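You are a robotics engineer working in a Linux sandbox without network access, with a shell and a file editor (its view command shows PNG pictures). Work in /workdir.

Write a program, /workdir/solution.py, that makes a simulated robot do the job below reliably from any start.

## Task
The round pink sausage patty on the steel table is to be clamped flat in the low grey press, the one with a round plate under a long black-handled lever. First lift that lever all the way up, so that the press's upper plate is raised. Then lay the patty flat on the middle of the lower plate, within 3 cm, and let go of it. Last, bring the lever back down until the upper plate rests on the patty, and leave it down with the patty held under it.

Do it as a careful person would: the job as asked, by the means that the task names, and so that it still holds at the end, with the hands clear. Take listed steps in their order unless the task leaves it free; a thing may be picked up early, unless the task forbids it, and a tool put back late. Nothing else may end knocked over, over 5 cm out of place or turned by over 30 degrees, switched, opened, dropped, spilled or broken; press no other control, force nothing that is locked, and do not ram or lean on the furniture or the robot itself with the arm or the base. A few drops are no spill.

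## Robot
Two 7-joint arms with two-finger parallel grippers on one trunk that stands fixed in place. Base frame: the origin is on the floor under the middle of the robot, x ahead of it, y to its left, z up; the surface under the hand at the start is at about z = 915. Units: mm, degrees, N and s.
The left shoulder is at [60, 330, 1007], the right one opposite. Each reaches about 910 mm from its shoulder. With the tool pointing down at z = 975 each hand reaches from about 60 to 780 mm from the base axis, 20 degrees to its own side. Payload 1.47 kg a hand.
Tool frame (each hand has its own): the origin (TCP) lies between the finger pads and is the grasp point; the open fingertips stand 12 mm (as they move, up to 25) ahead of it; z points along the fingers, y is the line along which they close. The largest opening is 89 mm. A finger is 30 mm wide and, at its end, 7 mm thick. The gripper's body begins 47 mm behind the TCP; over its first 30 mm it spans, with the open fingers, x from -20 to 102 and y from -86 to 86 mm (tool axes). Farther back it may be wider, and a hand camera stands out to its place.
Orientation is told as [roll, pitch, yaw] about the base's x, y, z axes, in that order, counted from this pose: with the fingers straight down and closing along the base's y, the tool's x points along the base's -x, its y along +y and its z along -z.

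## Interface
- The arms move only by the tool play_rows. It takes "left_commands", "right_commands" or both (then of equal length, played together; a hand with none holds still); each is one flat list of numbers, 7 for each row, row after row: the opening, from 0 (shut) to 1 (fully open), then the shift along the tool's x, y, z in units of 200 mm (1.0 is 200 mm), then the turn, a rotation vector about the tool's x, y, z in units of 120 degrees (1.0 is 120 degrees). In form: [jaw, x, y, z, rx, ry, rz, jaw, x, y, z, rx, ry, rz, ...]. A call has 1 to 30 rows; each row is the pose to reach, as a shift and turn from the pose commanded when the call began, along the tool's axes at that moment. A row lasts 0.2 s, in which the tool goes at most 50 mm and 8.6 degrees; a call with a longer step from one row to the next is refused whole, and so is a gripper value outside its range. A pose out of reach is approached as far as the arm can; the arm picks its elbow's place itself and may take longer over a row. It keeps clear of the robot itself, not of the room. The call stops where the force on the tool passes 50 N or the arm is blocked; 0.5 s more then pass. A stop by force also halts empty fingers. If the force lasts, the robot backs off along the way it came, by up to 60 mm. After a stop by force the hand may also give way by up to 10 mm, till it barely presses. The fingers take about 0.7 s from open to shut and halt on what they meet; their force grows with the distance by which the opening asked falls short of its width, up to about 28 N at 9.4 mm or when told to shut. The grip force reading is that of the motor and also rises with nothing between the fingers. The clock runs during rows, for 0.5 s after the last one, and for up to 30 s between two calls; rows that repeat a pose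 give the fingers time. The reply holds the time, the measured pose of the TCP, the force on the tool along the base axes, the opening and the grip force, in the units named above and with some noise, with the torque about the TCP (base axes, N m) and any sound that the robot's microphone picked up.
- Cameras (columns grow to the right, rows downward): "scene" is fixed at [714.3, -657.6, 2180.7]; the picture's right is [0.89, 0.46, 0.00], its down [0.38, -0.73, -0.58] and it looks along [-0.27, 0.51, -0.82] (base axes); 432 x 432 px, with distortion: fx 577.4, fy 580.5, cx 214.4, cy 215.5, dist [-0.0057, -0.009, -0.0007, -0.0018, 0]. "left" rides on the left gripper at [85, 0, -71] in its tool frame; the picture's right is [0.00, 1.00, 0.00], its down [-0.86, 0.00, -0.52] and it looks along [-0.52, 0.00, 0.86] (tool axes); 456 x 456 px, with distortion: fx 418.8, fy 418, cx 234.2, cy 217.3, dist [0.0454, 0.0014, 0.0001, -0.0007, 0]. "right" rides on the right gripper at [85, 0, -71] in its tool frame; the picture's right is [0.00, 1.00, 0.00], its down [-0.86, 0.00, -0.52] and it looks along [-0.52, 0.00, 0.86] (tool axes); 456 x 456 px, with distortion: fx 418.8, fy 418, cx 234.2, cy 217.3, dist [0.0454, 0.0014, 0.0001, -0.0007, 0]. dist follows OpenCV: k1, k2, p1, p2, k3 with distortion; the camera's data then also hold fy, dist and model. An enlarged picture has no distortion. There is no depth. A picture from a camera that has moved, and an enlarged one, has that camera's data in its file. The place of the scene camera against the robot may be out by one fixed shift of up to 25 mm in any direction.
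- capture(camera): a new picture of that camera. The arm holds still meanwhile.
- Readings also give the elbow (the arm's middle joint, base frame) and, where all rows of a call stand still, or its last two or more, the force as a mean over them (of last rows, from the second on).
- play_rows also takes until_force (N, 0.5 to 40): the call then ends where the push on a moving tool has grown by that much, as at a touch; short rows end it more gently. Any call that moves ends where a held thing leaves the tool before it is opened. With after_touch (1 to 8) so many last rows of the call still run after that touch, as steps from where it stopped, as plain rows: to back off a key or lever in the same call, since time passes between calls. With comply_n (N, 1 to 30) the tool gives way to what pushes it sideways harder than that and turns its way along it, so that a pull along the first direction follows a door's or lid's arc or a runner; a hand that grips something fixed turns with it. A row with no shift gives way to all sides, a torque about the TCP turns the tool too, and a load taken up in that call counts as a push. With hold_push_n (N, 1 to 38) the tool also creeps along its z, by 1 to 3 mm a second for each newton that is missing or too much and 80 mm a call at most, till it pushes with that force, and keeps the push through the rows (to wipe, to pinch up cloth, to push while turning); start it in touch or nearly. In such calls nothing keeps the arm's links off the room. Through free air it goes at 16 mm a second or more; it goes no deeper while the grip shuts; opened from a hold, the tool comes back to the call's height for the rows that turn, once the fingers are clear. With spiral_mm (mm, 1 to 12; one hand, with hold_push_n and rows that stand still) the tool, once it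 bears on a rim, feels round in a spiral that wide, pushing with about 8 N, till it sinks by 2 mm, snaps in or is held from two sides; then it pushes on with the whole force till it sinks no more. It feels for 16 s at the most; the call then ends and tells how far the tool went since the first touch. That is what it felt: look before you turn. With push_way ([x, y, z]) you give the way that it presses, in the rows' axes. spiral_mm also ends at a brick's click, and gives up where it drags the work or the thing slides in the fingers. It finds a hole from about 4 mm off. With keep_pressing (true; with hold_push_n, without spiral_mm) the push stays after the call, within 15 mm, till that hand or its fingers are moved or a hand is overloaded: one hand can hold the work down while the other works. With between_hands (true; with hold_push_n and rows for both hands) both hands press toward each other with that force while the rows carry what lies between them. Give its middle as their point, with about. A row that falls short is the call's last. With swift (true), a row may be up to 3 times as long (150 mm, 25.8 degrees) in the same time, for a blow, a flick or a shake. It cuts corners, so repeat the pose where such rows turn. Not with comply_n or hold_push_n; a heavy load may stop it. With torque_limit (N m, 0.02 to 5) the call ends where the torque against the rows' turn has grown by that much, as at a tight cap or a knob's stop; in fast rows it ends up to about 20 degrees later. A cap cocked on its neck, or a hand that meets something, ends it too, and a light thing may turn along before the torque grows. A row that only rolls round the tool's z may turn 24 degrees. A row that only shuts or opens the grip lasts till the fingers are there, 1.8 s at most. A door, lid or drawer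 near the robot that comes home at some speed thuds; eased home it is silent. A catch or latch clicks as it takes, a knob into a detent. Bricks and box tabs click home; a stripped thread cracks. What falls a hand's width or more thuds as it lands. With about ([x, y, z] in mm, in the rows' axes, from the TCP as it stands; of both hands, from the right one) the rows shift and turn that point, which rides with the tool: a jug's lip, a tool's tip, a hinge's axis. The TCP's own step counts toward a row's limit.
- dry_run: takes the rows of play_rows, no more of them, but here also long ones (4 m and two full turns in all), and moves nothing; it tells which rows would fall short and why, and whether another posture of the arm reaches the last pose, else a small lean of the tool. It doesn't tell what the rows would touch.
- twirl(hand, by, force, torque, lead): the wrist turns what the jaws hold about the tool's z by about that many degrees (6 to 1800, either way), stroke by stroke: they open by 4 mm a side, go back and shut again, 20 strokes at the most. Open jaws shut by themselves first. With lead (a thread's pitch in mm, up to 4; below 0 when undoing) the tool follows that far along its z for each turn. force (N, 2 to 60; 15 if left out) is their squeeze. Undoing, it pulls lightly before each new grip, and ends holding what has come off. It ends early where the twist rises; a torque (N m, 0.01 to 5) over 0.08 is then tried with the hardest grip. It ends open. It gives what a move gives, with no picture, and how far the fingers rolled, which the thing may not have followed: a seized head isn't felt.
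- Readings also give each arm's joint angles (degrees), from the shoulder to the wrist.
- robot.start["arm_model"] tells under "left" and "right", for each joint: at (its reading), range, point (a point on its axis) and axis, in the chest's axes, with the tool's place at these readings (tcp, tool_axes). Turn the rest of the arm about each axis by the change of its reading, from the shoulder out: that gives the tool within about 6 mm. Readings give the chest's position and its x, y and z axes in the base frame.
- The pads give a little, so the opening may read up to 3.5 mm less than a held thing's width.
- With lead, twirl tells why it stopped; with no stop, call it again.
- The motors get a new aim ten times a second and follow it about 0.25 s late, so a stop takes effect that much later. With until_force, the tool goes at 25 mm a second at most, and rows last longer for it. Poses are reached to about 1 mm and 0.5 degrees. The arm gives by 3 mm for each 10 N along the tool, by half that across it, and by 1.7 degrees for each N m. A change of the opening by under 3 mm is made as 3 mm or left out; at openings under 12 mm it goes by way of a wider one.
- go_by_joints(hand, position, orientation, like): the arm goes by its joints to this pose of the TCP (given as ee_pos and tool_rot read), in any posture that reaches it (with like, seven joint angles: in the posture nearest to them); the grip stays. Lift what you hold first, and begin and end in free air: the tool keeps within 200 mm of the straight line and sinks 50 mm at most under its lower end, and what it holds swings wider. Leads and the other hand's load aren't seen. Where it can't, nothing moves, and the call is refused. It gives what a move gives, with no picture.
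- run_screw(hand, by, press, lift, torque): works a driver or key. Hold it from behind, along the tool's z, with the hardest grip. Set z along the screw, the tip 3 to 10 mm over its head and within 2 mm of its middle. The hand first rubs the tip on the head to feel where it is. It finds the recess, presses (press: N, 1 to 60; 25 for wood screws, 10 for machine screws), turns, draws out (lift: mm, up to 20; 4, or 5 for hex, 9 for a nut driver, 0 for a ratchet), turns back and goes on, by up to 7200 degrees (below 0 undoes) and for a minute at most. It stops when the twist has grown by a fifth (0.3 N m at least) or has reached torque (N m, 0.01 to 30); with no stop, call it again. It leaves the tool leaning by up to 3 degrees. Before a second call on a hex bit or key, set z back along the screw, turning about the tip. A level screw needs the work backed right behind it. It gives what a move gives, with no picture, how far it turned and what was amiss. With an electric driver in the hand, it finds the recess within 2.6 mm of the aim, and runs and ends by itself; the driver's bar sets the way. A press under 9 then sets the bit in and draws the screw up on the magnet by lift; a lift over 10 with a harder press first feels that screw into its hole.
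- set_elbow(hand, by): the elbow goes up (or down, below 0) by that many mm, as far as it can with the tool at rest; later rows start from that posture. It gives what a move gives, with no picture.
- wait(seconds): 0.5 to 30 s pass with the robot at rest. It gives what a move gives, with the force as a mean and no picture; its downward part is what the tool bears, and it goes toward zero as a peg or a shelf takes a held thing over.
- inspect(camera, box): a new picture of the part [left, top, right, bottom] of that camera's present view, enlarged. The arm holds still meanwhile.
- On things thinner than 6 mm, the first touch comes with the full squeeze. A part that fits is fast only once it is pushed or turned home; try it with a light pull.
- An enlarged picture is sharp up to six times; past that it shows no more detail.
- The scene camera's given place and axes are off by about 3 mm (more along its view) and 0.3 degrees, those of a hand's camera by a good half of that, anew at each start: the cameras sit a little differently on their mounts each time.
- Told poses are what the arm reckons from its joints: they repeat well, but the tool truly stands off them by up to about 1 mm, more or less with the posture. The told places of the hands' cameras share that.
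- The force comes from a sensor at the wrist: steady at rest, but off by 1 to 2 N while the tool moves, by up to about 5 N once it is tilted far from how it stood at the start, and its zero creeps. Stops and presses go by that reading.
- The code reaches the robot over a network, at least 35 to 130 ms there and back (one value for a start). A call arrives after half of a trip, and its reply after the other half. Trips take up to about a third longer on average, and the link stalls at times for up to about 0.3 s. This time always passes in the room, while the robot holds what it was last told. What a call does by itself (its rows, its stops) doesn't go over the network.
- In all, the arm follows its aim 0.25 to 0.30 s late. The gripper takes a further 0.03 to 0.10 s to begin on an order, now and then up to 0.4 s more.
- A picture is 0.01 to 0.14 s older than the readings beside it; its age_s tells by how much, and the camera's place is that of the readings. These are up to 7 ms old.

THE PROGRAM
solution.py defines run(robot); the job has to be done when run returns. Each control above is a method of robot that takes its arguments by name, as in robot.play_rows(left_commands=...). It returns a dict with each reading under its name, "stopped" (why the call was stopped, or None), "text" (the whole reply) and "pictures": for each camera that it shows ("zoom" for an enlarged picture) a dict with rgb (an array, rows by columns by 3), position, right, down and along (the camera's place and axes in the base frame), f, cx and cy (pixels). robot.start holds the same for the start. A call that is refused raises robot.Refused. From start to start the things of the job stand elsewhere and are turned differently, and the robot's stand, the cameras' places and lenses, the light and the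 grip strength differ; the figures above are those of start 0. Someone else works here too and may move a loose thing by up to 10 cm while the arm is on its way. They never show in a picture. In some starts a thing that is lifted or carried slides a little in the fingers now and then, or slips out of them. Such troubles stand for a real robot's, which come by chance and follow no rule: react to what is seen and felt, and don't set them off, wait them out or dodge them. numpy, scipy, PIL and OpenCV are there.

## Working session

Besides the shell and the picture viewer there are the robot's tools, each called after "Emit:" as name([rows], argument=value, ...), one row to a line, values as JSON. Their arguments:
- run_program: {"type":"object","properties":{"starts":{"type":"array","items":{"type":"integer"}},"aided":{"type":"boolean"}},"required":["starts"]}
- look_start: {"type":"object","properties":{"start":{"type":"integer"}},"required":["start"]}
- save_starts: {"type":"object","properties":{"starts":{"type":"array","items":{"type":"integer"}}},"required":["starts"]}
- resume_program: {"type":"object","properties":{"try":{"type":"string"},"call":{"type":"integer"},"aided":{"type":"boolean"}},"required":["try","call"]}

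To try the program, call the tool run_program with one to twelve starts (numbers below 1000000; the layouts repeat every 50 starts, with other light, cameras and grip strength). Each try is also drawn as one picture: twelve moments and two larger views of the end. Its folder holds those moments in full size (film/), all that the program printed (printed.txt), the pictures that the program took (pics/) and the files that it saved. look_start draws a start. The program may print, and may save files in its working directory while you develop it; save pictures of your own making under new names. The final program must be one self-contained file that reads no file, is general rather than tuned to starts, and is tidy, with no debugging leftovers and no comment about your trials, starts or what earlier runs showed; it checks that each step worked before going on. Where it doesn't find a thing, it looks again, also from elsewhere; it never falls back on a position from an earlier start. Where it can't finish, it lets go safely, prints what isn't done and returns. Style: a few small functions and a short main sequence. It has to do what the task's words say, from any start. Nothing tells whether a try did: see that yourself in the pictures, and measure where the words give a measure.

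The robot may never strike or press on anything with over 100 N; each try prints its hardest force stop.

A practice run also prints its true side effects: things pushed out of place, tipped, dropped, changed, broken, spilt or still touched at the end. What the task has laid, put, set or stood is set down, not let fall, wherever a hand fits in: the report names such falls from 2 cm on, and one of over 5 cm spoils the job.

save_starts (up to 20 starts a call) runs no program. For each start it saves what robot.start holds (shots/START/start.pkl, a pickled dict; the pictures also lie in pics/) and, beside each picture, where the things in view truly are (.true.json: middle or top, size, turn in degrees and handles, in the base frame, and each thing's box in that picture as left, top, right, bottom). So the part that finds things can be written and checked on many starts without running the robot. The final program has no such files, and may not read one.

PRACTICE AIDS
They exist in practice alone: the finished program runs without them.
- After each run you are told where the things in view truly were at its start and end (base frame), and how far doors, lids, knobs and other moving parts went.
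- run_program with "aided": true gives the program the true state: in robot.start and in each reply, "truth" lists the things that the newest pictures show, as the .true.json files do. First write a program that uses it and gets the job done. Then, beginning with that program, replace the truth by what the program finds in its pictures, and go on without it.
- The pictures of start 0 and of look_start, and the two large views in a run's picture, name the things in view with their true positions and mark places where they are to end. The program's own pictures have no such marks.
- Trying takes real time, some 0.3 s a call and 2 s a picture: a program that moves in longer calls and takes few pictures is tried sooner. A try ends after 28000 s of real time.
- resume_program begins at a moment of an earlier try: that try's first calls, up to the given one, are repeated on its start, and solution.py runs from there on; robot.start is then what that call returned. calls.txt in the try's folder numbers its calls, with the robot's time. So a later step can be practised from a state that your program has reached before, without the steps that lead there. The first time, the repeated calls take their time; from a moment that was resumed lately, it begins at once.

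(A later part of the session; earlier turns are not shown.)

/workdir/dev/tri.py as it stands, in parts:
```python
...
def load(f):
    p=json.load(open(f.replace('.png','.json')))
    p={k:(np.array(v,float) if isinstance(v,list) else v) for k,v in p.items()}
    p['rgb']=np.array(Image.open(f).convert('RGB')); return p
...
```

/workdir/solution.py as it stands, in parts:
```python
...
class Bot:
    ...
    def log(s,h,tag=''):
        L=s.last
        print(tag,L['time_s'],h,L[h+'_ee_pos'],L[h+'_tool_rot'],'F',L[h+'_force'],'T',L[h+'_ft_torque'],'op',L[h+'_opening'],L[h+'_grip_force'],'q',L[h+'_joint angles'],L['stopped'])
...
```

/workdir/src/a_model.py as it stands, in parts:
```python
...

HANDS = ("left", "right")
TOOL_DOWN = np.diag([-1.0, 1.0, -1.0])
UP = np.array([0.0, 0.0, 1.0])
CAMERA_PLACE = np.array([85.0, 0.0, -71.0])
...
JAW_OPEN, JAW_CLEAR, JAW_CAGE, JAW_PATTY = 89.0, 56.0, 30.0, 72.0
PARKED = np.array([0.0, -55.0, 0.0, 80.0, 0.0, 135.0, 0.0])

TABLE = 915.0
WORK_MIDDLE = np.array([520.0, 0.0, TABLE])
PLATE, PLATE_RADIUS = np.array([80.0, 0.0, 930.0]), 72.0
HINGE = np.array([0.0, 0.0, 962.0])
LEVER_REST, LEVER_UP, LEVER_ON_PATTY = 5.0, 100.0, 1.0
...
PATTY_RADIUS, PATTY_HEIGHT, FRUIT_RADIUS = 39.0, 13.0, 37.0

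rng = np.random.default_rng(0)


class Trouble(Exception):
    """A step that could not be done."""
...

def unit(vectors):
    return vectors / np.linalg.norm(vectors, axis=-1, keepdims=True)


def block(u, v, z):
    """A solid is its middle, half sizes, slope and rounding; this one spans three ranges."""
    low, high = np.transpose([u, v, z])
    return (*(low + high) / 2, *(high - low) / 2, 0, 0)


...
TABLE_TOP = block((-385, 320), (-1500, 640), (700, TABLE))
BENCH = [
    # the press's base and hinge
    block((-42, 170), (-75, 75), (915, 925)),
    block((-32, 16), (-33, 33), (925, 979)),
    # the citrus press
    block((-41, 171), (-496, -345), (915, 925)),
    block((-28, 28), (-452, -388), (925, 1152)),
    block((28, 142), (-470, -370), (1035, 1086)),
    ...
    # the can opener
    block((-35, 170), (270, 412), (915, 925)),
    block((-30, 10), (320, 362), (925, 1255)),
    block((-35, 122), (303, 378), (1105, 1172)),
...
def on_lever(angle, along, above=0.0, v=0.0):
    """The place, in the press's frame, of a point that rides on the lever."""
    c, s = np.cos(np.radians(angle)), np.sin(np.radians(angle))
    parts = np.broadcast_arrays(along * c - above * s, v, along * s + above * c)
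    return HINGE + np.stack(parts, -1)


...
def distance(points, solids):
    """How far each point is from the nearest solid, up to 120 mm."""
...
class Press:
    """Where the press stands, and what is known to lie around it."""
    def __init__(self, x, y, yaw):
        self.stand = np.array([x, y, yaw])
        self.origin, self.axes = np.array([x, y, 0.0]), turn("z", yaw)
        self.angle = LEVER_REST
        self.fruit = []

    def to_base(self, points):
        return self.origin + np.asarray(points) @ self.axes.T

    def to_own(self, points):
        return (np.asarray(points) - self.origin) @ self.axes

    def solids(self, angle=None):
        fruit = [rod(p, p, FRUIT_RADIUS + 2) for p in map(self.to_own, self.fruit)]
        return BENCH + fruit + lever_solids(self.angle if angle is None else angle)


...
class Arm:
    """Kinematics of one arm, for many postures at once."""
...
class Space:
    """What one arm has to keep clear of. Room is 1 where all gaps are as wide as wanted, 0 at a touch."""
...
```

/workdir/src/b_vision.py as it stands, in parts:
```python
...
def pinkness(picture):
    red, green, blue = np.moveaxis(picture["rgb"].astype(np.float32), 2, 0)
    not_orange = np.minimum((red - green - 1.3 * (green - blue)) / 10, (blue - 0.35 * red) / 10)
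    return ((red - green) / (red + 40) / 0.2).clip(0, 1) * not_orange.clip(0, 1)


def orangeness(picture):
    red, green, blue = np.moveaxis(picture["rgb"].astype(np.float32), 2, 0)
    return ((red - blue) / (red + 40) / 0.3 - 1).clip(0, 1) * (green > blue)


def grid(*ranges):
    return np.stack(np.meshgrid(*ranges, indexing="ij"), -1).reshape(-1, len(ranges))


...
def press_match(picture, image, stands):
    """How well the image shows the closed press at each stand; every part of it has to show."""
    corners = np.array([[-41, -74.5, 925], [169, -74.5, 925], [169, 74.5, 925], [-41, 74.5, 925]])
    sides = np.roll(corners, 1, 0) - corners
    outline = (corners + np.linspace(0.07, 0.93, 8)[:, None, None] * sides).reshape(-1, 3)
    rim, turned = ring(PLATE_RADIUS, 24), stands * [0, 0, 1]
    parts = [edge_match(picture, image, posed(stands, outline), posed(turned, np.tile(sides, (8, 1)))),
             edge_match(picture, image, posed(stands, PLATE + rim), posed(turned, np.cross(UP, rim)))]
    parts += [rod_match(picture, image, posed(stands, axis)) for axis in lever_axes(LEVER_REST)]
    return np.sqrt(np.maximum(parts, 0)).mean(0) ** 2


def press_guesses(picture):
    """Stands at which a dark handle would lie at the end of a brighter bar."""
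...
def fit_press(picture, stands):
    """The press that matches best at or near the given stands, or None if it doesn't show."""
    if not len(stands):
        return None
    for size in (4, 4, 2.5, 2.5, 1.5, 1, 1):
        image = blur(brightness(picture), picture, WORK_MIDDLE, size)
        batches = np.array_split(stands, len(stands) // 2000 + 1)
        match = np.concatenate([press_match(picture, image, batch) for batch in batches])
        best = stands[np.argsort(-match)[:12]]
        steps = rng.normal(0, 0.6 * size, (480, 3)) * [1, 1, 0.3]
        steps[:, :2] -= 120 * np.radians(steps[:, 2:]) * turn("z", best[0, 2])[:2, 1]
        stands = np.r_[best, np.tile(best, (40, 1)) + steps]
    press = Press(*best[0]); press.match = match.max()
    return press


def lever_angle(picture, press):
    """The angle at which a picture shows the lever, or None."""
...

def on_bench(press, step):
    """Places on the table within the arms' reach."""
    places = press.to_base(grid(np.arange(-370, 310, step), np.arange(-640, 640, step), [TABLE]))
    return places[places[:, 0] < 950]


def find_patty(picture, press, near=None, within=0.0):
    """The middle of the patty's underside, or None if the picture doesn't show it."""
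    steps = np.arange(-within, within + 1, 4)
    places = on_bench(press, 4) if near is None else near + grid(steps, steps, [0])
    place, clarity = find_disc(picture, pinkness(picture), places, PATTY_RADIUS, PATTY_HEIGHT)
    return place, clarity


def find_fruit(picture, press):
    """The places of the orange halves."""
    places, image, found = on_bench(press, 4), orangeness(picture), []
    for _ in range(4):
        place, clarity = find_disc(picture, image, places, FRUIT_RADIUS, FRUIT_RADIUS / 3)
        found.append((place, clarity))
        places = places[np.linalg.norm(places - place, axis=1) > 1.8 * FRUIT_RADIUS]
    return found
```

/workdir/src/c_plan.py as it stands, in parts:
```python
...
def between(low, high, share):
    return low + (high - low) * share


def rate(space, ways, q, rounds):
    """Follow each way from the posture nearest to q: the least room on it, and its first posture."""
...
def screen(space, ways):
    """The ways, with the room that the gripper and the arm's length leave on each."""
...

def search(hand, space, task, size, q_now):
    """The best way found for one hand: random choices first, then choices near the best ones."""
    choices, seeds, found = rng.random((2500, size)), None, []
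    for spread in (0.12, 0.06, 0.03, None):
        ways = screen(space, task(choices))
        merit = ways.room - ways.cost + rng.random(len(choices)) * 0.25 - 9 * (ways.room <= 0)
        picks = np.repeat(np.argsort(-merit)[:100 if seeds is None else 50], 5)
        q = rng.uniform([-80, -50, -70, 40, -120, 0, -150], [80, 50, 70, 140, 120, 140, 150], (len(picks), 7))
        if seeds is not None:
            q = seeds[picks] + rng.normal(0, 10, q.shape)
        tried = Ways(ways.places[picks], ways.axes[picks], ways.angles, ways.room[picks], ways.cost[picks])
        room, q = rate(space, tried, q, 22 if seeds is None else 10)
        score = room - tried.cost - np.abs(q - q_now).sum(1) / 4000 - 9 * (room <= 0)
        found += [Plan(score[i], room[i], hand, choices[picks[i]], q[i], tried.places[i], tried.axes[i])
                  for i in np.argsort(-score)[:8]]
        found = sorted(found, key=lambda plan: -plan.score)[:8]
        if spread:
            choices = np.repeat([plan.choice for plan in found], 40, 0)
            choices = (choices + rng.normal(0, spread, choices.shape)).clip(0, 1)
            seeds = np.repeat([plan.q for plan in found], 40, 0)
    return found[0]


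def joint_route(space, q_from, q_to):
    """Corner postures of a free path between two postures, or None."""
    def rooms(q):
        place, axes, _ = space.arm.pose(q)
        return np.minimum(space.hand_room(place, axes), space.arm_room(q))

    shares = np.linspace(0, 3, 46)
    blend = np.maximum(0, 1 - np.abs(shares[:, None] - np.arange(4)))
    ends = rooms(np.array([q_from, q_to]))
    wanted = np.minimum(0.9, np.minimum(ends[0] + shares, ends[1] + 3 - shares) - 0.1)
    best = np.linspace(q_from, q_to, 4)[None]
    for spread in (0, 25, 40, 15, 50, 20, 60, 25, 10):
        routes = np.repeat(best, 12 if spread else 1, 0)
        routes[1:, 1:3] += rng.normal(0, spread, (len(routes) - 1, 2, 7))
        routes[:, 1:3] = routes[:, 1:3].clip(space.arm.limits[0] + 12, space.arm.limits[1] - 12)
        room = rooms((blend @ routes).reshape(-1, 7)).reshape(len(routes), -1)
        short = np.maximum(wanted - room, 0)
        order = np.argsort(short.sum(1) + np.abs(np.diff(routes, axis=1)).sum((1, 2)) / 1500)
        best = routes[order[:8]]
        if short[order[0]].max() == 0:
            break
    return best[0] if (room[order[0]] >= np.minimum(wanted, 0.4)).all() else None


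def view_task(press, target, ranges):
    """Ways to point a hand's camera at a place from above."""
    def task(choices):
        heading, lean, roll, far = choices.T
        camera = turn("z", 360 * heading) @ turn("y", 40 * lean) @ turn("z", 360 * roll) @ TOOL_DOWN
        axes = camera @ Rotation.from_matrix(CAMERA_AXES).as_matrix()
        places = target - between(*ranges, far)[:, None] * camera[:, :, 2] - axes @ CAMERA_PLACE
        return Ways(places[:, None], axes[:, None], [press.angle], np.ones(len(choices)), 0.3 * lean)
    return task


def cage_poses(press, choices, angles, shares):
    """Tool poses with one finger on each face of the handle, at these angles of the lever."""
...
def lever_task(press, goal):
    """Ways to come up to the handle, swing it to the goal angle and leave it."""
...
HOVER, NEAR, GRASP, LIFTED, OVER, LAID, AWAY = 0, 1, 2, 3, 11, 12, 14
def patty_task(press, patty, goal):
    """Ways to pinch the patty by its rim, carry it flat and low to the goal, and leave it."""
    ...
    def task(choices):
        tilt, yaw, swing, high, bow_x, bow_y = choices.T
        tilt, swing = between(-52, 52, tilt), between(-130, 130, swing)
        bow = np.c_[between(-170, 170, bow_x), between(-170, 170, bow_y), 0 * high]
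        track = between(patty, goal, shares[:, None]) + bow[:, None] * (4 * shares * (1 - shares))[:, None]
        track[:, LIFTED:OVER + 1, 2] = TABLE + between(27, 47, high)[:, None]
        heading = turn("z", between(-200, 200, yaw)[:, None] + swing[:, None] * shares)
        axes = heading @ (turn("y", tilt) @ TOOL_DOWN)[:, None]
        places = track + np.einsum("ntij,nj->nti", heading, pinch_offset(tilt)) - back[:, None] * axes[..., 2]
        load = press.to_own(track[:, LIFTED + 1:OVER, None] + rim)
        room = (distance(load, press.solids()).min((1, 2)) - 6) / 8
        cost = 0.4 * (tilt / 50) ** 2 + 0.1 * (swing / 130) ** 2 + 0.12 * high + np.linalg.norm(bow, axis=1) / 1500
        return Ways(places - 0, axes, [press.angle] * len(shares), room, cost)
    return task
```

```bash
cd /workdir; python3 - <<'E'
s=open('src/b_vision.py').read()
a=s.index('def on_bench')
s=s[:a]+'''def on_bench(press, step):
    """Places on the table, and on the press's base and lower plate, within the arms' reach."""
    own = grid(np.arange(-370, 310, step), np.arange(-640, 640, step), [TABLE])
    own[distance(own + UP, BASES) == 0, 2] = BASE_TOP
    own[np.linalg.norm((own - PLATE)[:, :2], axis=1) < PLATE_RADIUS, 2] = PLATE[2]
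    places = press.to_base(own)
    return places[places[:, 0] < 950]


def find_patty(picture, places, least=0.5):
    """The middle of the patty's underside, if the picture shows it at or near one of the places."""
    place, shown = find_disc(picture, pinkness(picture), places, PATTY_RADIUS, PATTY_HEIGHT)
    return place if shown >= least else None


def note_fruit(picture, press):
    """Enter the two orange halves among the press's surroundings, as far as the picture shows them."""
    places, image, found = on_bench(press, 4), orangeness(picture), []
    for _ in range(3):
        found.append(find_disc(picture, image, places, FRUIT_RADIUS, FRUIT_RADIUS / 3))
        places = places[np.linalg.norm(places - found[-1][0], axis=1) > 1.8 * FRUIT_RADIUS]
    for place, shown in sorted(found, key=lambda disc: -disc[1])[:2]:
        if shown > 0.5 and distance(press.to_own(place)[None], BENCH)[0] > FRUIT_RADIUS / 2:
            press.fruit = [old for old in press.fruit if np.linalg.norm(old - place) > FRUIT_RADIUS] + [place]
'''
s=s.replace('''    press = Press(*best[0]); press.match = match.max()
    return press
''','''    return Press(*best[0]) if match.max() > 0.13 else None
''')
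s=s.replace("[[-41, -74.5, 925], [169, -74.5, 925], [169, 74.5, 925], [-41, 74.5, 925]])","[[-41, -74.5, 0], [169, -74.5, 0], [169, 74.5, 0], [-41, 74.5, 0]]) + BASE_TOP * UP")
open('src/b_vision.py','w').write(s)
s=open('src/a_model.py').read()
s=s.replace('TABLE = 915.0\n','TABLE, BASE_TOP = 915.0, 925.0\n')
s=s.replace('''BENCH = [
    # the press's base and hinge
    block((-42, 170), (-75, 75), (915, 925)),
    block((-32, 16), (-33, 33), (925, 979)),
    # the citrus press
    block((-41, 171), (-496, -345), (915, 925)),
''','''BASES = [block((-42, 171), (v - 75, v + 75), (TABLE, BASE_TOP)) for v in (0, -420, 341)]
BENCH = BASES + [
    # the press's hinge
    block((-32, 16), (-33, 33), (925, 979)),
    # the citrus press
''').replace("    block((-35, 170), (270, 412), (915, 925)),\n","")
open('src/a_model.py','w').write(s)
s=open('src/c_plan.py').read()
s=s.replace('places - 0,','places,').replace('rng.random((2500, size))','rng.random((tries, size))').replace('def search(hand, space, task, size, q_now):','def search(hand, space, task, size, q_now, tries):')
open('src/c_plan.py','w').write(s)
E
cat > src/d_move.py <<'E'


# ---------------------------------------------------------------- moving

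class Body:
    """The robot, with the pose and the opening that each hand was last told."""

    def __init__(self, robot):
        self.robot, self.readings = robot, robot.start
        self.arms = {hand: Arm(robot.start, hand) for hand in HANDS}
        self.jaw = {hand: JAW_OPEN for hand in HANDS}
        self.aim = {hand: self.pose(hand) for hand in HANDS}
        self.scene_shift = np.zeros(3)

    def read(self, hand, name):
        return np.array(self.readings[f"{hand}_{name}"], float)

    def pose(self, hand):
        turned = Rotation.from_euler("xyz", self.read(hand, "tool_rot"), degrees=True)
        return self.read(hand, "ee_pos"), turned.as_matrix() @ TOOL_DOWN

    def picture(self, camera):
        picture = dict(self.robot.capture(camera=camera)["pictures"][camera])
        picture["position"] = np.array(picture["position"]) + self.scene_shift * (camera == "scene")
        return picture

    def space(self, press, hand, opening, least_gap=0.0, other_q=PARKED):
        return Space(press, self.arms[hand], self.arms[OTHER[hand]], other_q, opening, least_gap)

    def play(self, hand, poses, loaded=False, **options):
        """Play one row for each pose; True if the hand got there. A loaded hand lags behind its aim."""
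        place, axes = self.aim[hand]
        rows = [np.r_[self.jaw[hand] / JAW_OPEN, (p - place) @ axes / 200, spin(axes.T @ a) / 120] for p, a in poses]
        self.readings = self.robot.play_rows(**{f"{hand}_commands": np.ravel(rows).tolist()}, **options)
        miss = np.linalg.norm(self.pose(hand)[0] - poses[-1][0])
        arrived = not self.readings["stopped"] and miss < (35 if loaded else 6)
        self.aim[hand] = poses[-1] if loaded and arrived else self.pose(hand)
        return arrived

    def follow(self, hand, places, axes, pace, **options):
        """Move through the poses, by at most pace mm a row; True if the hand got there."""
        poses = [self.aim[hand]]
        for place, turned in zip(np.reshape(places, (-1, 3)), np.reshape(axes, (-1, 3, 3))):
            start, start_axes = poses[-1]
            twist = spin(start_axes.T @ turned)
            count = int(max(np.linalg.norm(place - start) / pace, np.linalg.norm(twist) / min(pace / 3, 7))) + 1
            poses += [(between(start, place, share),
                       start_axes @ Rotation.from_rotvec(twist * share, degrees=True).as_matrix())
                      for share in np.arange(1, count + 1) / count]
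        return all(self.play(hand, poses[k:k + 30], **options) for k in range(1, len(poses), 30))

    def grip(self, hand, opening):
        """Move the fingers and tell the opening at which they halt."""
        if opening != self.jaw[hand]:
            self.jaw[hand] = opening
            self.play(hand, [self.aim[hand]] * 3, loaded=True)
        return self.read(hand, "opening")

    def go(self, hand, q):
        """One short move by the joints; True unless it is refused or stopped."""
        place, axes, _ = self.arms[hand].pose(q[None])
        orientation = Rotation.from_matrix(axes[0] @ TOOL_DOWN).as_euler("xyz", degrees=True)
        try:
            self.readings = self.robot.go_by_joints(hand=hand, position=place[0].tolist(),
                                                    orientation=orientation.tolist(), like=q.tolist())
        except self.robot.Refused:
            return False
        self.aim[hand] = self.pose(hand)
        return not self.readings["stopped"]

    def travel(self, press, hand, goal):
        """Take the empty hand to a posture, by a route that keeps clear of everything known."""
        for attempt in range(5):
            q = self.read(hand, "joint angles")
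            if np.abs(q - goal).max() < 1:
                return
            other_q = self.read(OTHER[hand], "joint angles")
            space = self.space(press, hand, self.jaw[hand], 35 + press.doubt, other_q)
            corners = joint_route(space, q, goal, straight=attempt == 0)
            if corners is not None and all(self.go(hand, stop) for stop in split_route(corners)):
                return
        raise Trouble(f"the {hand} arm found no free way")

    def park(self, press, hands=HANDS):
        for hand in hands:
            if np.abs(self.read(hand, "joint angles") - PARKED).max() > 10:
                self.travel(press, hand, PARKED)

    def plan(self, press, task, size, opening, least_gap=0.0):
        """The better of the two hands' plans for a task, or None."""
        for tries in (4000, 16000):
            plans = [search(hand, self.space(press, hand, opening, least_gap), task, size,
                            self.read(hand, "joint angles"), tries) for hand in HANDS]
            best = max(plans, key=lambda plan: plan.score)
            if best.room > 0.6:
                break
        return best if best.room > 0.15 else None

    def take_up(self, press, plan, opening):
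        """Go to the first pose of a plan, with the other arm out of the way."""
        self.park(press, [OTHER[plan.hand]])
        self.grip(plan.hand, opening)
        self.travel(press, plan.hand, plan.q)
E
cat > src/e_job.py <<'E'


# ---------------------------------------------------------------- the job

def look_at(body, press, place):
    """A hand camera's picture of a place, or None where no hand gets there."""
    plan = body.plan(press, view_task(press, place), 4, JAW_OPEN, 45 + press.doubt)
    if plan is None:
        return None
    body.take_up(press, plan, JAW_OPEN)
    return body.picture(plan.hand)


def press_pictures(body):
    """Pictures in which to search for the press: as the robot stands, then with the arms drawn back."""
    yield body.picture("scene")
    yield from (body.picture(hand) for hand in HANDS)
    body.park(Press(5000, 0, 0))
    yield body.picture("scene")
    yield from (body.picture(hand) for hand in HANDS)


def locate_press(body):
    """Find the press from afar, measure it from nearby, and correct the scene camera's place by it."""
    for picture in press_pictures(body):
        rough = fit_press(picture, press_guesses(picture))
        if rough is not None:
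            break
    else:
        raise Trouble("the press was not found")
    rough.doubt = 25
    for along in (150, 90, 200):
        picture = look_at(body, rough, rough.to_base(on_lever(0, along)))
        press = picture and fit_press(picture, rough.stand + rng.uniform(-1, 1, (8000, 3)) * [45, 45, 4])
        if press is not None:
            note_fruit(picture, press)
            body.park(press)
            picture = body.picture("scene")
            from_afar = fit_press(picture, press.stand + rng.uniform(-1, 1, (8000, 3)) * [45, 45, 3])
            if from_afar is not None:
                body.scene_shift = press.to_base(PLATE) - from_afar.to_base(PLATE)
            return press
    raise Trouble("the press could not be measured")


def swing_lever(body, press, plan, goal):
    """With the handle between the fingers, swing the lever till it bears; True if it was felt to."""
    hand, start, way = plan.hand, press.angle, np.sign(goal - press.angle)

    def move(angles, pace):
        shares = ((angles - start) / (goal - start)).clip(0, 1)
        arrived = body.follow(hand, *cage_poses(press, plan.choice[None], angles, shares), pace, loaded=True)
        press.angle += np.diff([slope_to(press, cage_poses(press, plan.choice[None], np.array([press.angle]), shares[-1:])[0]),
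                                slope_to(press, body.pose(hand)[0])])[0]
        return arrived

    def push():
        return -way * body.read(hand, "force") @ press.axes @ (on_lever(goal + 90, 1) - HINGE)

    slow_from = goal - 5 * way
    for pace in (14, 7, 4):
        count = int(abs(slow_from - press.angle) / 2) + 2
        if move(np.linspace(press.angle, slow_from, count)[1:], pace):
            break
    else:
        return False
    pushes = [push()]
    for angle in slow_from + way * np.arange(0.5, 15, 0.5):
        arrived = move(np.array([angle]), 10)
        pushes.append(push())
        if not arrived or pushes[-1] > np.median(pushes[:3]) + 6:
            return True
    return False


def slope_to(press, place):
    u, _, z = press.to_own(np.ravel(place)) - HINGE
    return np.degrees(np.arctan2(z, u))


def work_lever(body, press, goal):
    """Take the handle between the fingers, swing the lever till it bears, and let go; True if it did."""
    plan = body.plan(press, lever_task(press, goal), 7, JAW_CLEAR)
    if plan is None:
        raise Trouble("no hand can reach the lever")
    hand, bears = plan.hand, False
    body.take_up(press, plan, JAW_CLEAR)
    if body.follow(hand, plan.places[1:3], plan.axes[1:3], 20, until_force=8) and body.grip(hand, 15) > 18:
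        body.grip(hand, JAW_CAGE)
        bears = swing_lever(body, press, plan, goal)
    place, axes = body.pose(hand)
    body.follow(hand, place, axes, 5)
    body.grip(hand, JAW_CLEAR)
    body.follow(hand, place - 90 * axes[:, 2], axes, 20)
    body.park(press)
    return bears and abs(press.angle - goal) < 4


def set_lever(body, press, goal):
    """Bring the lever to its goal, and see that it stays there."""
    for _ in range(3):
        done = work_lever(body, press, goal)
        seen = lever_angle(body.picture("scene"), press)
        if done and (seen is None or abs(seen - press.angle) < 12):
            return
        if seen is not None and abs(seen - press.angle) >= 12:
            press.angle = seen
    raise Trouble("the lever did not get there")


def seek_patty(body, press, not_at):
    """Look for the patty with the scene camera, then over the table with the hands' cameras."""
    body.park(press)
    places = on_bench(press, 4)
    picture = body.picture("scene")
    note_fruit(picture, press)
    patty = find_patty(picture, places[np.linalg.norm(places - not_at, axis=1) > 30])
    for spot in LOOKOUTS:
        if patty is not None:
            return patty
        picture = look_at(body, press, press.to_base([*spot, TABLE]))
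        patty = picture and find_patty(picture, places, 0.6)
    if patty is None:
        raise Trouble("the patty was not found")
    return patty


def plan_carry(body, press, patty):
    """A plan that ends on the plate; failing that, on a free spot from which the plate can be served."""
    plate = press.to_base(PLATE)
    direct = body.plan(press, patty_task(press, patty, plate), 6, JAW_OPEN)
    if direct and direct.room > 0.5:
        return direct, plate
    spots = on_bench(press, 50)
    merit = distance(press.to_own(spots), press.solids()) - np.linalg.norm(spots - WORK_MIDDLE, axis=1) / 4
    for spot in spots[np.argsort(-merit)[:10:2]]:
        if np.linalg.norm(spot - patty) < 40:
            continue
        first = body.plan(press, patty_task(press, patty, spot), 6, JAW_OPEN)
        second = first and body.plan(press, patty_task(press, spot, plate), 6, JAW_OPEN)
        if second and min(first.room, second.room) > (direct.room + 0.1 if direct else 0):
            return first, spot
    if direct is None:
        raise Trouble("no hand can reach the patty")
    return direct, plate


def see_patty(body, press, hand, near):
    """Where a hand's camera shows the patty lying, near a place, or None."""
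    places, picture = on_bench(press, 4), body.picture(hand)
    return find_patty(picture, places[np.linalg.norm(places - near, axis=1) < 150])


def home_in(body, press, plan, patty, goal):
    """Come down toward the patty in two looks. Gives its place, and the plan if that still serves."""
    hand, space = plan.hand, body.space(press, plan.hand, JAW_OPEN)
    for stage in (NEAR, None):
        planned, patty = patty, see_patty(body, press, hand, patty)
        if patty is None or np.linalg.norm(patty - planned) > 20:
            return patty, None
        ways = screen(space, patty_task(press, patty, goal)(plan.choice[None]))
        if rate(space, ways, body.read(hand, "joint angles")[None], 10)[0][0] < min(0.4, plan.room / 2):
            return patty, None
        plan = plan._replace(places=ways.places[0])
        body.follow(hand, plan.places[NEAR], plan.axes[NEAR], 15)
    return patty, plan


def ease_down(body, hand, place, axes):
    """Move the last stretch slowly, and stop at a touch; tells how far short of the place that was."""
    body.follow(hand, place, axes, 2, until_force=4)
    return np.linalg.norm(body.pose(hand)[0] - place)


def held_patty(body, hand, expected):
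    """Where the patty is seen between the fingers, or None."""
    steps = np.arange(-24, 25, 3)
    return find_patty(body.picture(hand), expected + grid(steps, steps, [0]), 0.35)


def carry_patty(body, plan, patty, goal):
    """Pinch the patty, carry it to the goal and set it down; ends early where something is amiss."""
    hand, places, axes = plan.hand, plan.places, plan.axes
    body.follow(hand, between(places[NEAR], places[GRASP], 0.5), axes[GRASP], 5, until_force=4)
    if ease_down(body, hand, places[GRASP], axes[GRASP]) > 4 or body.grip(hand, JAW_PATTY) < JAW_PATTY + 1:
        return False
    if not (body.follow(hand, places[LIFTED], axes[LIFTED], 8)
            and body.follow(hand, places[LIFTED + 1:OVER + 1], axes[LIFTED + 1:OVER + 1], 20)):
        return False
    expected = goal + places[OVER] - places[LAID]
    held = held_patty(body, hand, expected)
    shift = 0 if held is None else expected - held
    body.follow(hand, places[OVER] + shift, axes[OVER], 8)
    ease_down(body, hand, places[LAID] + shift - 3 * UP, axes[LAID])
    return True


def let_go(body, hand):
    """Set down what the hand may still hold, open it and draw it back."""
    place, axes = body.pose(hand)
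    body.grip(hand, JAW_OPEN)
    body.follow(hand, place - 80 * axes[:, 2], axes, 15)


def lay_patty(body, press):
    """Get the patty onto the middle of the lower plate, and see it lying there."""
    plate, patty, missed_at = press.to_base(PLATE), None, np.zeros(3)
    for _ in range(12):
        if patty is None:
            patty = seek_patty(body, press, missed_at)
        if np.linalg.norm(patty - plate) < 15:
            return
        plan, goal = plan_carry(body, press, patty)
        hand, missed_at = plan.hand, patty
        body.take_up(press, plan, JAW_OPEN)
        patty, fitted = home_in(body, press, plan, patty, goal)
        if fitted is None:
            body.follow(hand, plan.places[HOVER], plan.axes[HOVER], 15)
            continue
        carry_patty(body, fitted, patty, goal)
        let_go(body, hand)
        patty, missed_at = see_patty(body, press, hand, body.pose(hand)[0]), np.zeros(3)
    raise Trouble("the patty is not on the plate")


def run(robot):
    body = Body(robot)
    try:
        press = locate_press(body)
        set_lever(body, press, LEVER_UP)
        lay_patty(body, press)
        set_lever(body, press, LEVER_ON_PATTY)
    except Trouble as trouble:
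        print("Not done:", trouble)
E
python3 - <<'E'
s=open('/workdir/src/a_model.py').read()
s=s.replace('HANDS = ("left", "right")\n','HANDS = ("left", "right")\nOTHER = {"left": "right", "right": "left"}\n')
s=s.replace('''def unit(vectors):''','''def spin(rotation):
    """The rotation vector of a rotation matrix."""
    return Rotation.from_matrix(rotation).as_rotvec(degrees=True)


def unit(vectors):''')
s=s.replace("        self.angle = LEVER_REST\n        self.fruit = []\n","        self.angle, self.fruit, self.doubt = LEVER_REST, [], 0\n")
s=s.replace("\nrng = np","LOOKOUTS = [(20, -200), (-130, -380), (220, -170), (180, 130), (-100, 130), (240, -450), (-230, -120)]\n\nrng = np")
open('/workdir/src/a_model.py','w').write(s)
s=open('/workdir/src/c_plan.py').read()
s=s.replace("def joint_route(space, q_from, q_to):","def joint_route(space, q_from, q_to, straight):")
s=s.replace("    for spread in (0, 25, 40, 15, 50, 20, 60, 25, 10):\n","    if not straight:\n        best[0, 1:3] += rng.normal(0, 15, (2, 7))\n    for spread in (0, 25, 40, 15, 50, 20, 60, 25, 10):\n")
s=s.replace('''def view_task(press, target, ranges):''','''def split_route(corners):
    """Postures along a route, near enough to each other for the arm to keep to it."""
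    return np.concatenate([np.linspace(a, b, int(np.abs(b - a).max() / 35) + 2)[1:]
                           for a, b in zip(corners, corners[1:])])


def view_task(press, target):''').replace("between(*ranges, far)","between(360, 460, far)").replace("0.3 * lean)","0.3 * lean + 0.1 * far)")
open('/workdir/src/c_plan.py','w').write(s)
E
cat > dev/log.py <<'E'


# ---- development logging
import time as _t
np.set_printoptions(suppress=True, precision=1, linewidth=200)
class _Log:
    def __init__(s, r): s.r, s.start, s.Refused, s.n = r, r.start, r.Refused, 0
    def __getattr__(s, name):
        def call(**kw):
            s.n += 1
            try: L = getattr(s.r, name)(**kw)
            except s.r.Refused as e:
                print(f'#{s.n}', name, 'REFUSED', e, {k: np.round(v, 1) if isinstance(v, list) and len(v) < 9 else v for k, v in kw.items() if 'commands' not in k}); raise
            if name in ('capture', 'inspect'): print(f'#{s.n}', name, kw); return L
            h = kw.get('hand') or ('left' if 'left_commands' in kw else 'right')
            x = f"n{len(kw[h + '_commands']) // 7}" if name == 'play_rows' else 'dq%.0f' % np.abs(np.array(kw['like']) - L[h + '_joint angles']).max() if 'like' in kw else ''
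            print(f'#{s.n}', name[:4], x, L['time_s'], h[0], L[h + '_ee_pos'], L[h + '_tool_rot'], 'F', L[h + '_force'], 'op', L[h + '_opening'], L[h + '_grip_force'], 'q', np.round(L[h + '_joint angles']).astype(int), L['stopped'] or '')
            if 'short' in L['text']: print('   TEXT', L['text'][:300])
            return L
        return call
def _show(v):
    if isinstance(v, Press): return f'Press {v.stand} fruit {v.fruit}'
    if isinstance(v, Plan): return f'Plan {v.hand} score {v.score:.2f} room {v.room:.2f} choice {(v.choice * 100).round()} q {v.q.round()}'
    if isinstance(v, tuple): return '(' + ', '.join(map(_show, v)) + ')'
    return str(v)
def _trace(name, extra=None):
    f = globals()[name]
    def g(*a, **k):
        t = _t.process_time(); v = f(*a, **k)
        print('>>', name, _show(v), extra(*a) if extra else '', f'[{_t.process_time() - t:.1f}s]'); return v
    globals()[name] = g
for _n in 'fit_press lever_angle search find_patty plan_carry ease_down carry_patty'.split(): _trace(_n)
_trace('note_fruit', lambda p, press: press.fruit)
_trace('work_lever', lambda b, press, g: f'angle {press.angle:.1f}')
_fd = find_disc
def find_disc(pic, im, c, r, h):
    v = _fd(pic, im, c, r, h)
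    if r == PATTY_RADIUS: print('   disc', v[0], round(v[1], 2))
    return v
_run = run
def run(robot): _run(_Log(robot))
E
cat > build.sh <<'E'
#!/bin/sh
cd /workdir; cat src/a_model.py src/b_vision.py src/c_plan.py src/d_move.py src/e_job.py > solution.py
[ "$1" = final ] || cat dev/log.py >> solution.py
python3 -c "import ast;ast.parse(open('solution.py').read())"
E
chmod +x build.sh; ./build.sh; python3 - <<'E'
import pickle
s=pickle.load(open('/workdir/shots/2/start.pkl','rb')); print({k:(type(v).__name__) for k,v in s['pictures']['left'].items()}); print(s['arm_model']['left']['range'])
E
```

```text
{'position': 'ndarray', 'right': 'ndarray', 'down': 'ndarray', 'along': 'ndarray', 'f': 'float', 'cx': 'float', 'cy': 'float', 'fy': 'float', 'dist': 'ndarray', 'model': 'str', 'age_s': 'float', 'rgb': 'ndarray'}
[[-175.0, 175.0], [-116.0, 118.0], [-175.0, 175.0], [-3.0, 181.0], [-175.0, 175.0], [-95.0, 178.0], [-175.0, 175.0]]
```

Emit:
run_program(starts=[2])

```text
start 2: the program ran to its end; ended at 178 s after 120 calls; force stops 1, the hardest at 50 N; side effects: none; picture: runs/008_start2/film.png
truly, at the start (base frame, mm): tortilla press lever middle [481.0, -15.0, 978.0], turned to 95.0 degrees (shut 0.0, open 102.0); sausage patty middle [631.0, 275.0, 921.0], turned -134.0 degrees; tortilla press plate top [565.0, -14.0, 930.0], turned -89.0 degrees; can opener crank middle [602.0, -407.0, 1274.0], turned to 0.0 degrees (shut 0.0, open 360.0); can opener head middle [605.0, -353.0, 1147.0], slid to 0.0 (shut 0.0, open 85.0); orange half middle [484.0, 258.0, 933.0], turned -89.0 degrees; citrus press lever middle [668.0, 408.0, 1294.0], turned to -0.0 degrees (shut 0.0, open 110.0); juice glass middle [415.0, 574.0, 958.0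], turned -89.0 degrees; orange half middle [510.0, 172.0, 933.0], turned -89.0 degrees
truly, at the end (base frame, mm): tortilla press lever middle [480.0, -15.0, 966.0], turned to 99.3 degrees (shut 0.0, open 102.0); sausage patty middle [564.0, -16.0, 937.0], turned 175.0 degrees; tortilla press plate top [565.0, -14.0, 930.0], turned -89.0 degrees
truly, parts that move: tortilla press lever turns from 0 (shut) to 102 (open) degrees: 95 at the start, -0 to 100.2 on the way, 99.3 at the end; can opener crank turns from 0 (shut) to 360 (open) degrees: 0 at the start, 0 to 0 on the way, 0 at the end; can opener head slides from 0 (shut) to 85 (open) mm: 0 at the start, 0 to 0 on the way, 0 at the end; citrus press lever turns from 0 (shut) to 110 (open) degrees: -0 at the start, -0 to -0 on the way, -0 at the end; rolling pin drawer slides from 0 (shut) to 338 (open) mm: 0 at the start, 0 to 0 on the way, 0 at the end; scoop drawer slides from 0 (shut) to 338 (open) mm: 0 at the start, 0 to 0 on the way, 0 at the end
, 1010.8] [80.3, -17.6, 173.0] F [6.8, 4.7, 17.7] op 32.8 9.5 q [-15 -16  34 151  96  84 -28] 
#102 play n1 159.1 l [322.9, -12.4, 1007.3] [80.2, -16.7, 173.1] F [7.0, 4.6, 17.9] op 32.8 9.5 q [-14 -16  35 151  97  84 -30] 
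#103 play n1 159.9 l [322.8, -12.5, 1004.9] [80.0, -16.5, 173.0] F [6.5, 4.6, 17.8] op 32.8 9.3 q [-15 -16  35 151  96  83 -30] 
#104 play n1 160.8 l [322.1, -13.0, 1001.2] [79.5, -15.9, 172.9] F [5.0, 3.2, 17.4] op 32.8 9.2 q [-14 -16  35 151  96  83 -31] 
#105 play n1 161.6 l [322.3, -12.8, 998.8] [79.3, -15.6, 173.2] F [6.0, 3.7, 18.1] op 32.8 9.5 q [-14 -16  35 151  96  82 -31] 
#106 play n1 162.4 l [321.8, -13.3, 996.0] [79.3, -14.9, 172.7] F [4.9, 4.4, 18.7] op 32.8 9.8 q [-14 -15  35 151  96  82 -33] 
#107 play n1 163.2 l [321.7, -13.5, 992.6] [79.1, -14.7, 172.9] F [4.6, 4.8, 18.4] op 32.8 9.4 q [-14 -14  36 151  96  82 -33] 
#108 play n1 164.0 l [321.2, -13.4, 990.6] [79.0, -14.0, 173.0] F [5.9, 2.4, 18.6] op 33.2 9.4 q [-14 -14  36 152  96  81 -34] 
#109 play n1 164.8 l [320.9, -13.5, 987.0] [78.8, -13.7, 173.2] F [5.0, 2.8, 18.5] op 32.8 9.2 q [-14 -14  36 152  97  81 -35] 
#110 play n1 165.6 l [320.8, -13.4, 984.4] [78.7, -13.0, 173.2] F [4.0, 4.8, 19.3] op 33.2 9.7 q [-14 -14  36 152  97  80 -36] 
#111 play n1 166.4 l [320.5, -13.3, 982.2] [78.8, -12.2, 173.1] F [3.6, 5.1, 20.4] op 33.2 10.0 q [-14 -13  36 152  97  80 -37] 
#112 play n1 167.2 l [320.3, -13.8, 979.7] [78.9, -11.8, 172.9] F [2.7, 5.5, 23.8] op 34.0 12.0 q [-14 -13  36 152  97  80 -38] 
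#113 play n1 168.0 l [320.5, -14.0, 978.3] [79.0, -11.5, 172.7] F [1.3, 5.8, 27.1] op 34.4 13.3 q [-14 -12  36 152  97  80 -39] 
#114 play n3 169.2 l [320.9, -14.2, 979.9] [79.1, -11.5, 172.6] F [-0.4, -2.3, 7.3] op 30.8 3.6 q [-14 -12  36 152  97  80 -39] 
#115 play n3 171.7 l [321.0, -14.0, 981.5] [79.4, -11.2, 172.6] F [0.2, 0.4, 0.2] op 55.5 0.1 q [-14 -13  36 152  97  80 -39] 
#116 play n5 173.3 l [335.1, 75.3, 993.1] [78.7, -11.3, 172.6] F [-0.3, 0.4, 0.4] op 55.5 0.0 q [-22 -15  24 152  81  91 -38] 
#117 go_b dq2 174.7 l [300.2, 104.4, 1123.2] [52.8, -1.0, 153.3] F [-0.1, 0.4, 0.0] op 55.5 0.1 q [-12 -28  15 129  54 105 -25] 
#118 go_b dq2 176.8 l [227.3, 195.6, 1249.1] [18.3, 2.6, 155.7] F [0.0, 0.4, 0.2] op 55.5 0.0 q [ -5 -42   8 104  26 120 -12] 
#119 go_b dq0 178.2 l [80.5, 330.0, 1355.2] [0.3, 20.2, -179.7] F [0.1, 0.5, 0.1] op 55.5 0.1 q [  0 -55   0  80   0 135   0] 
>> work_lever True angle -1.1 [2.0s]
#120 capture {'camera': 'scene'}
>> lever_angle 0.5  [0.0s]
```

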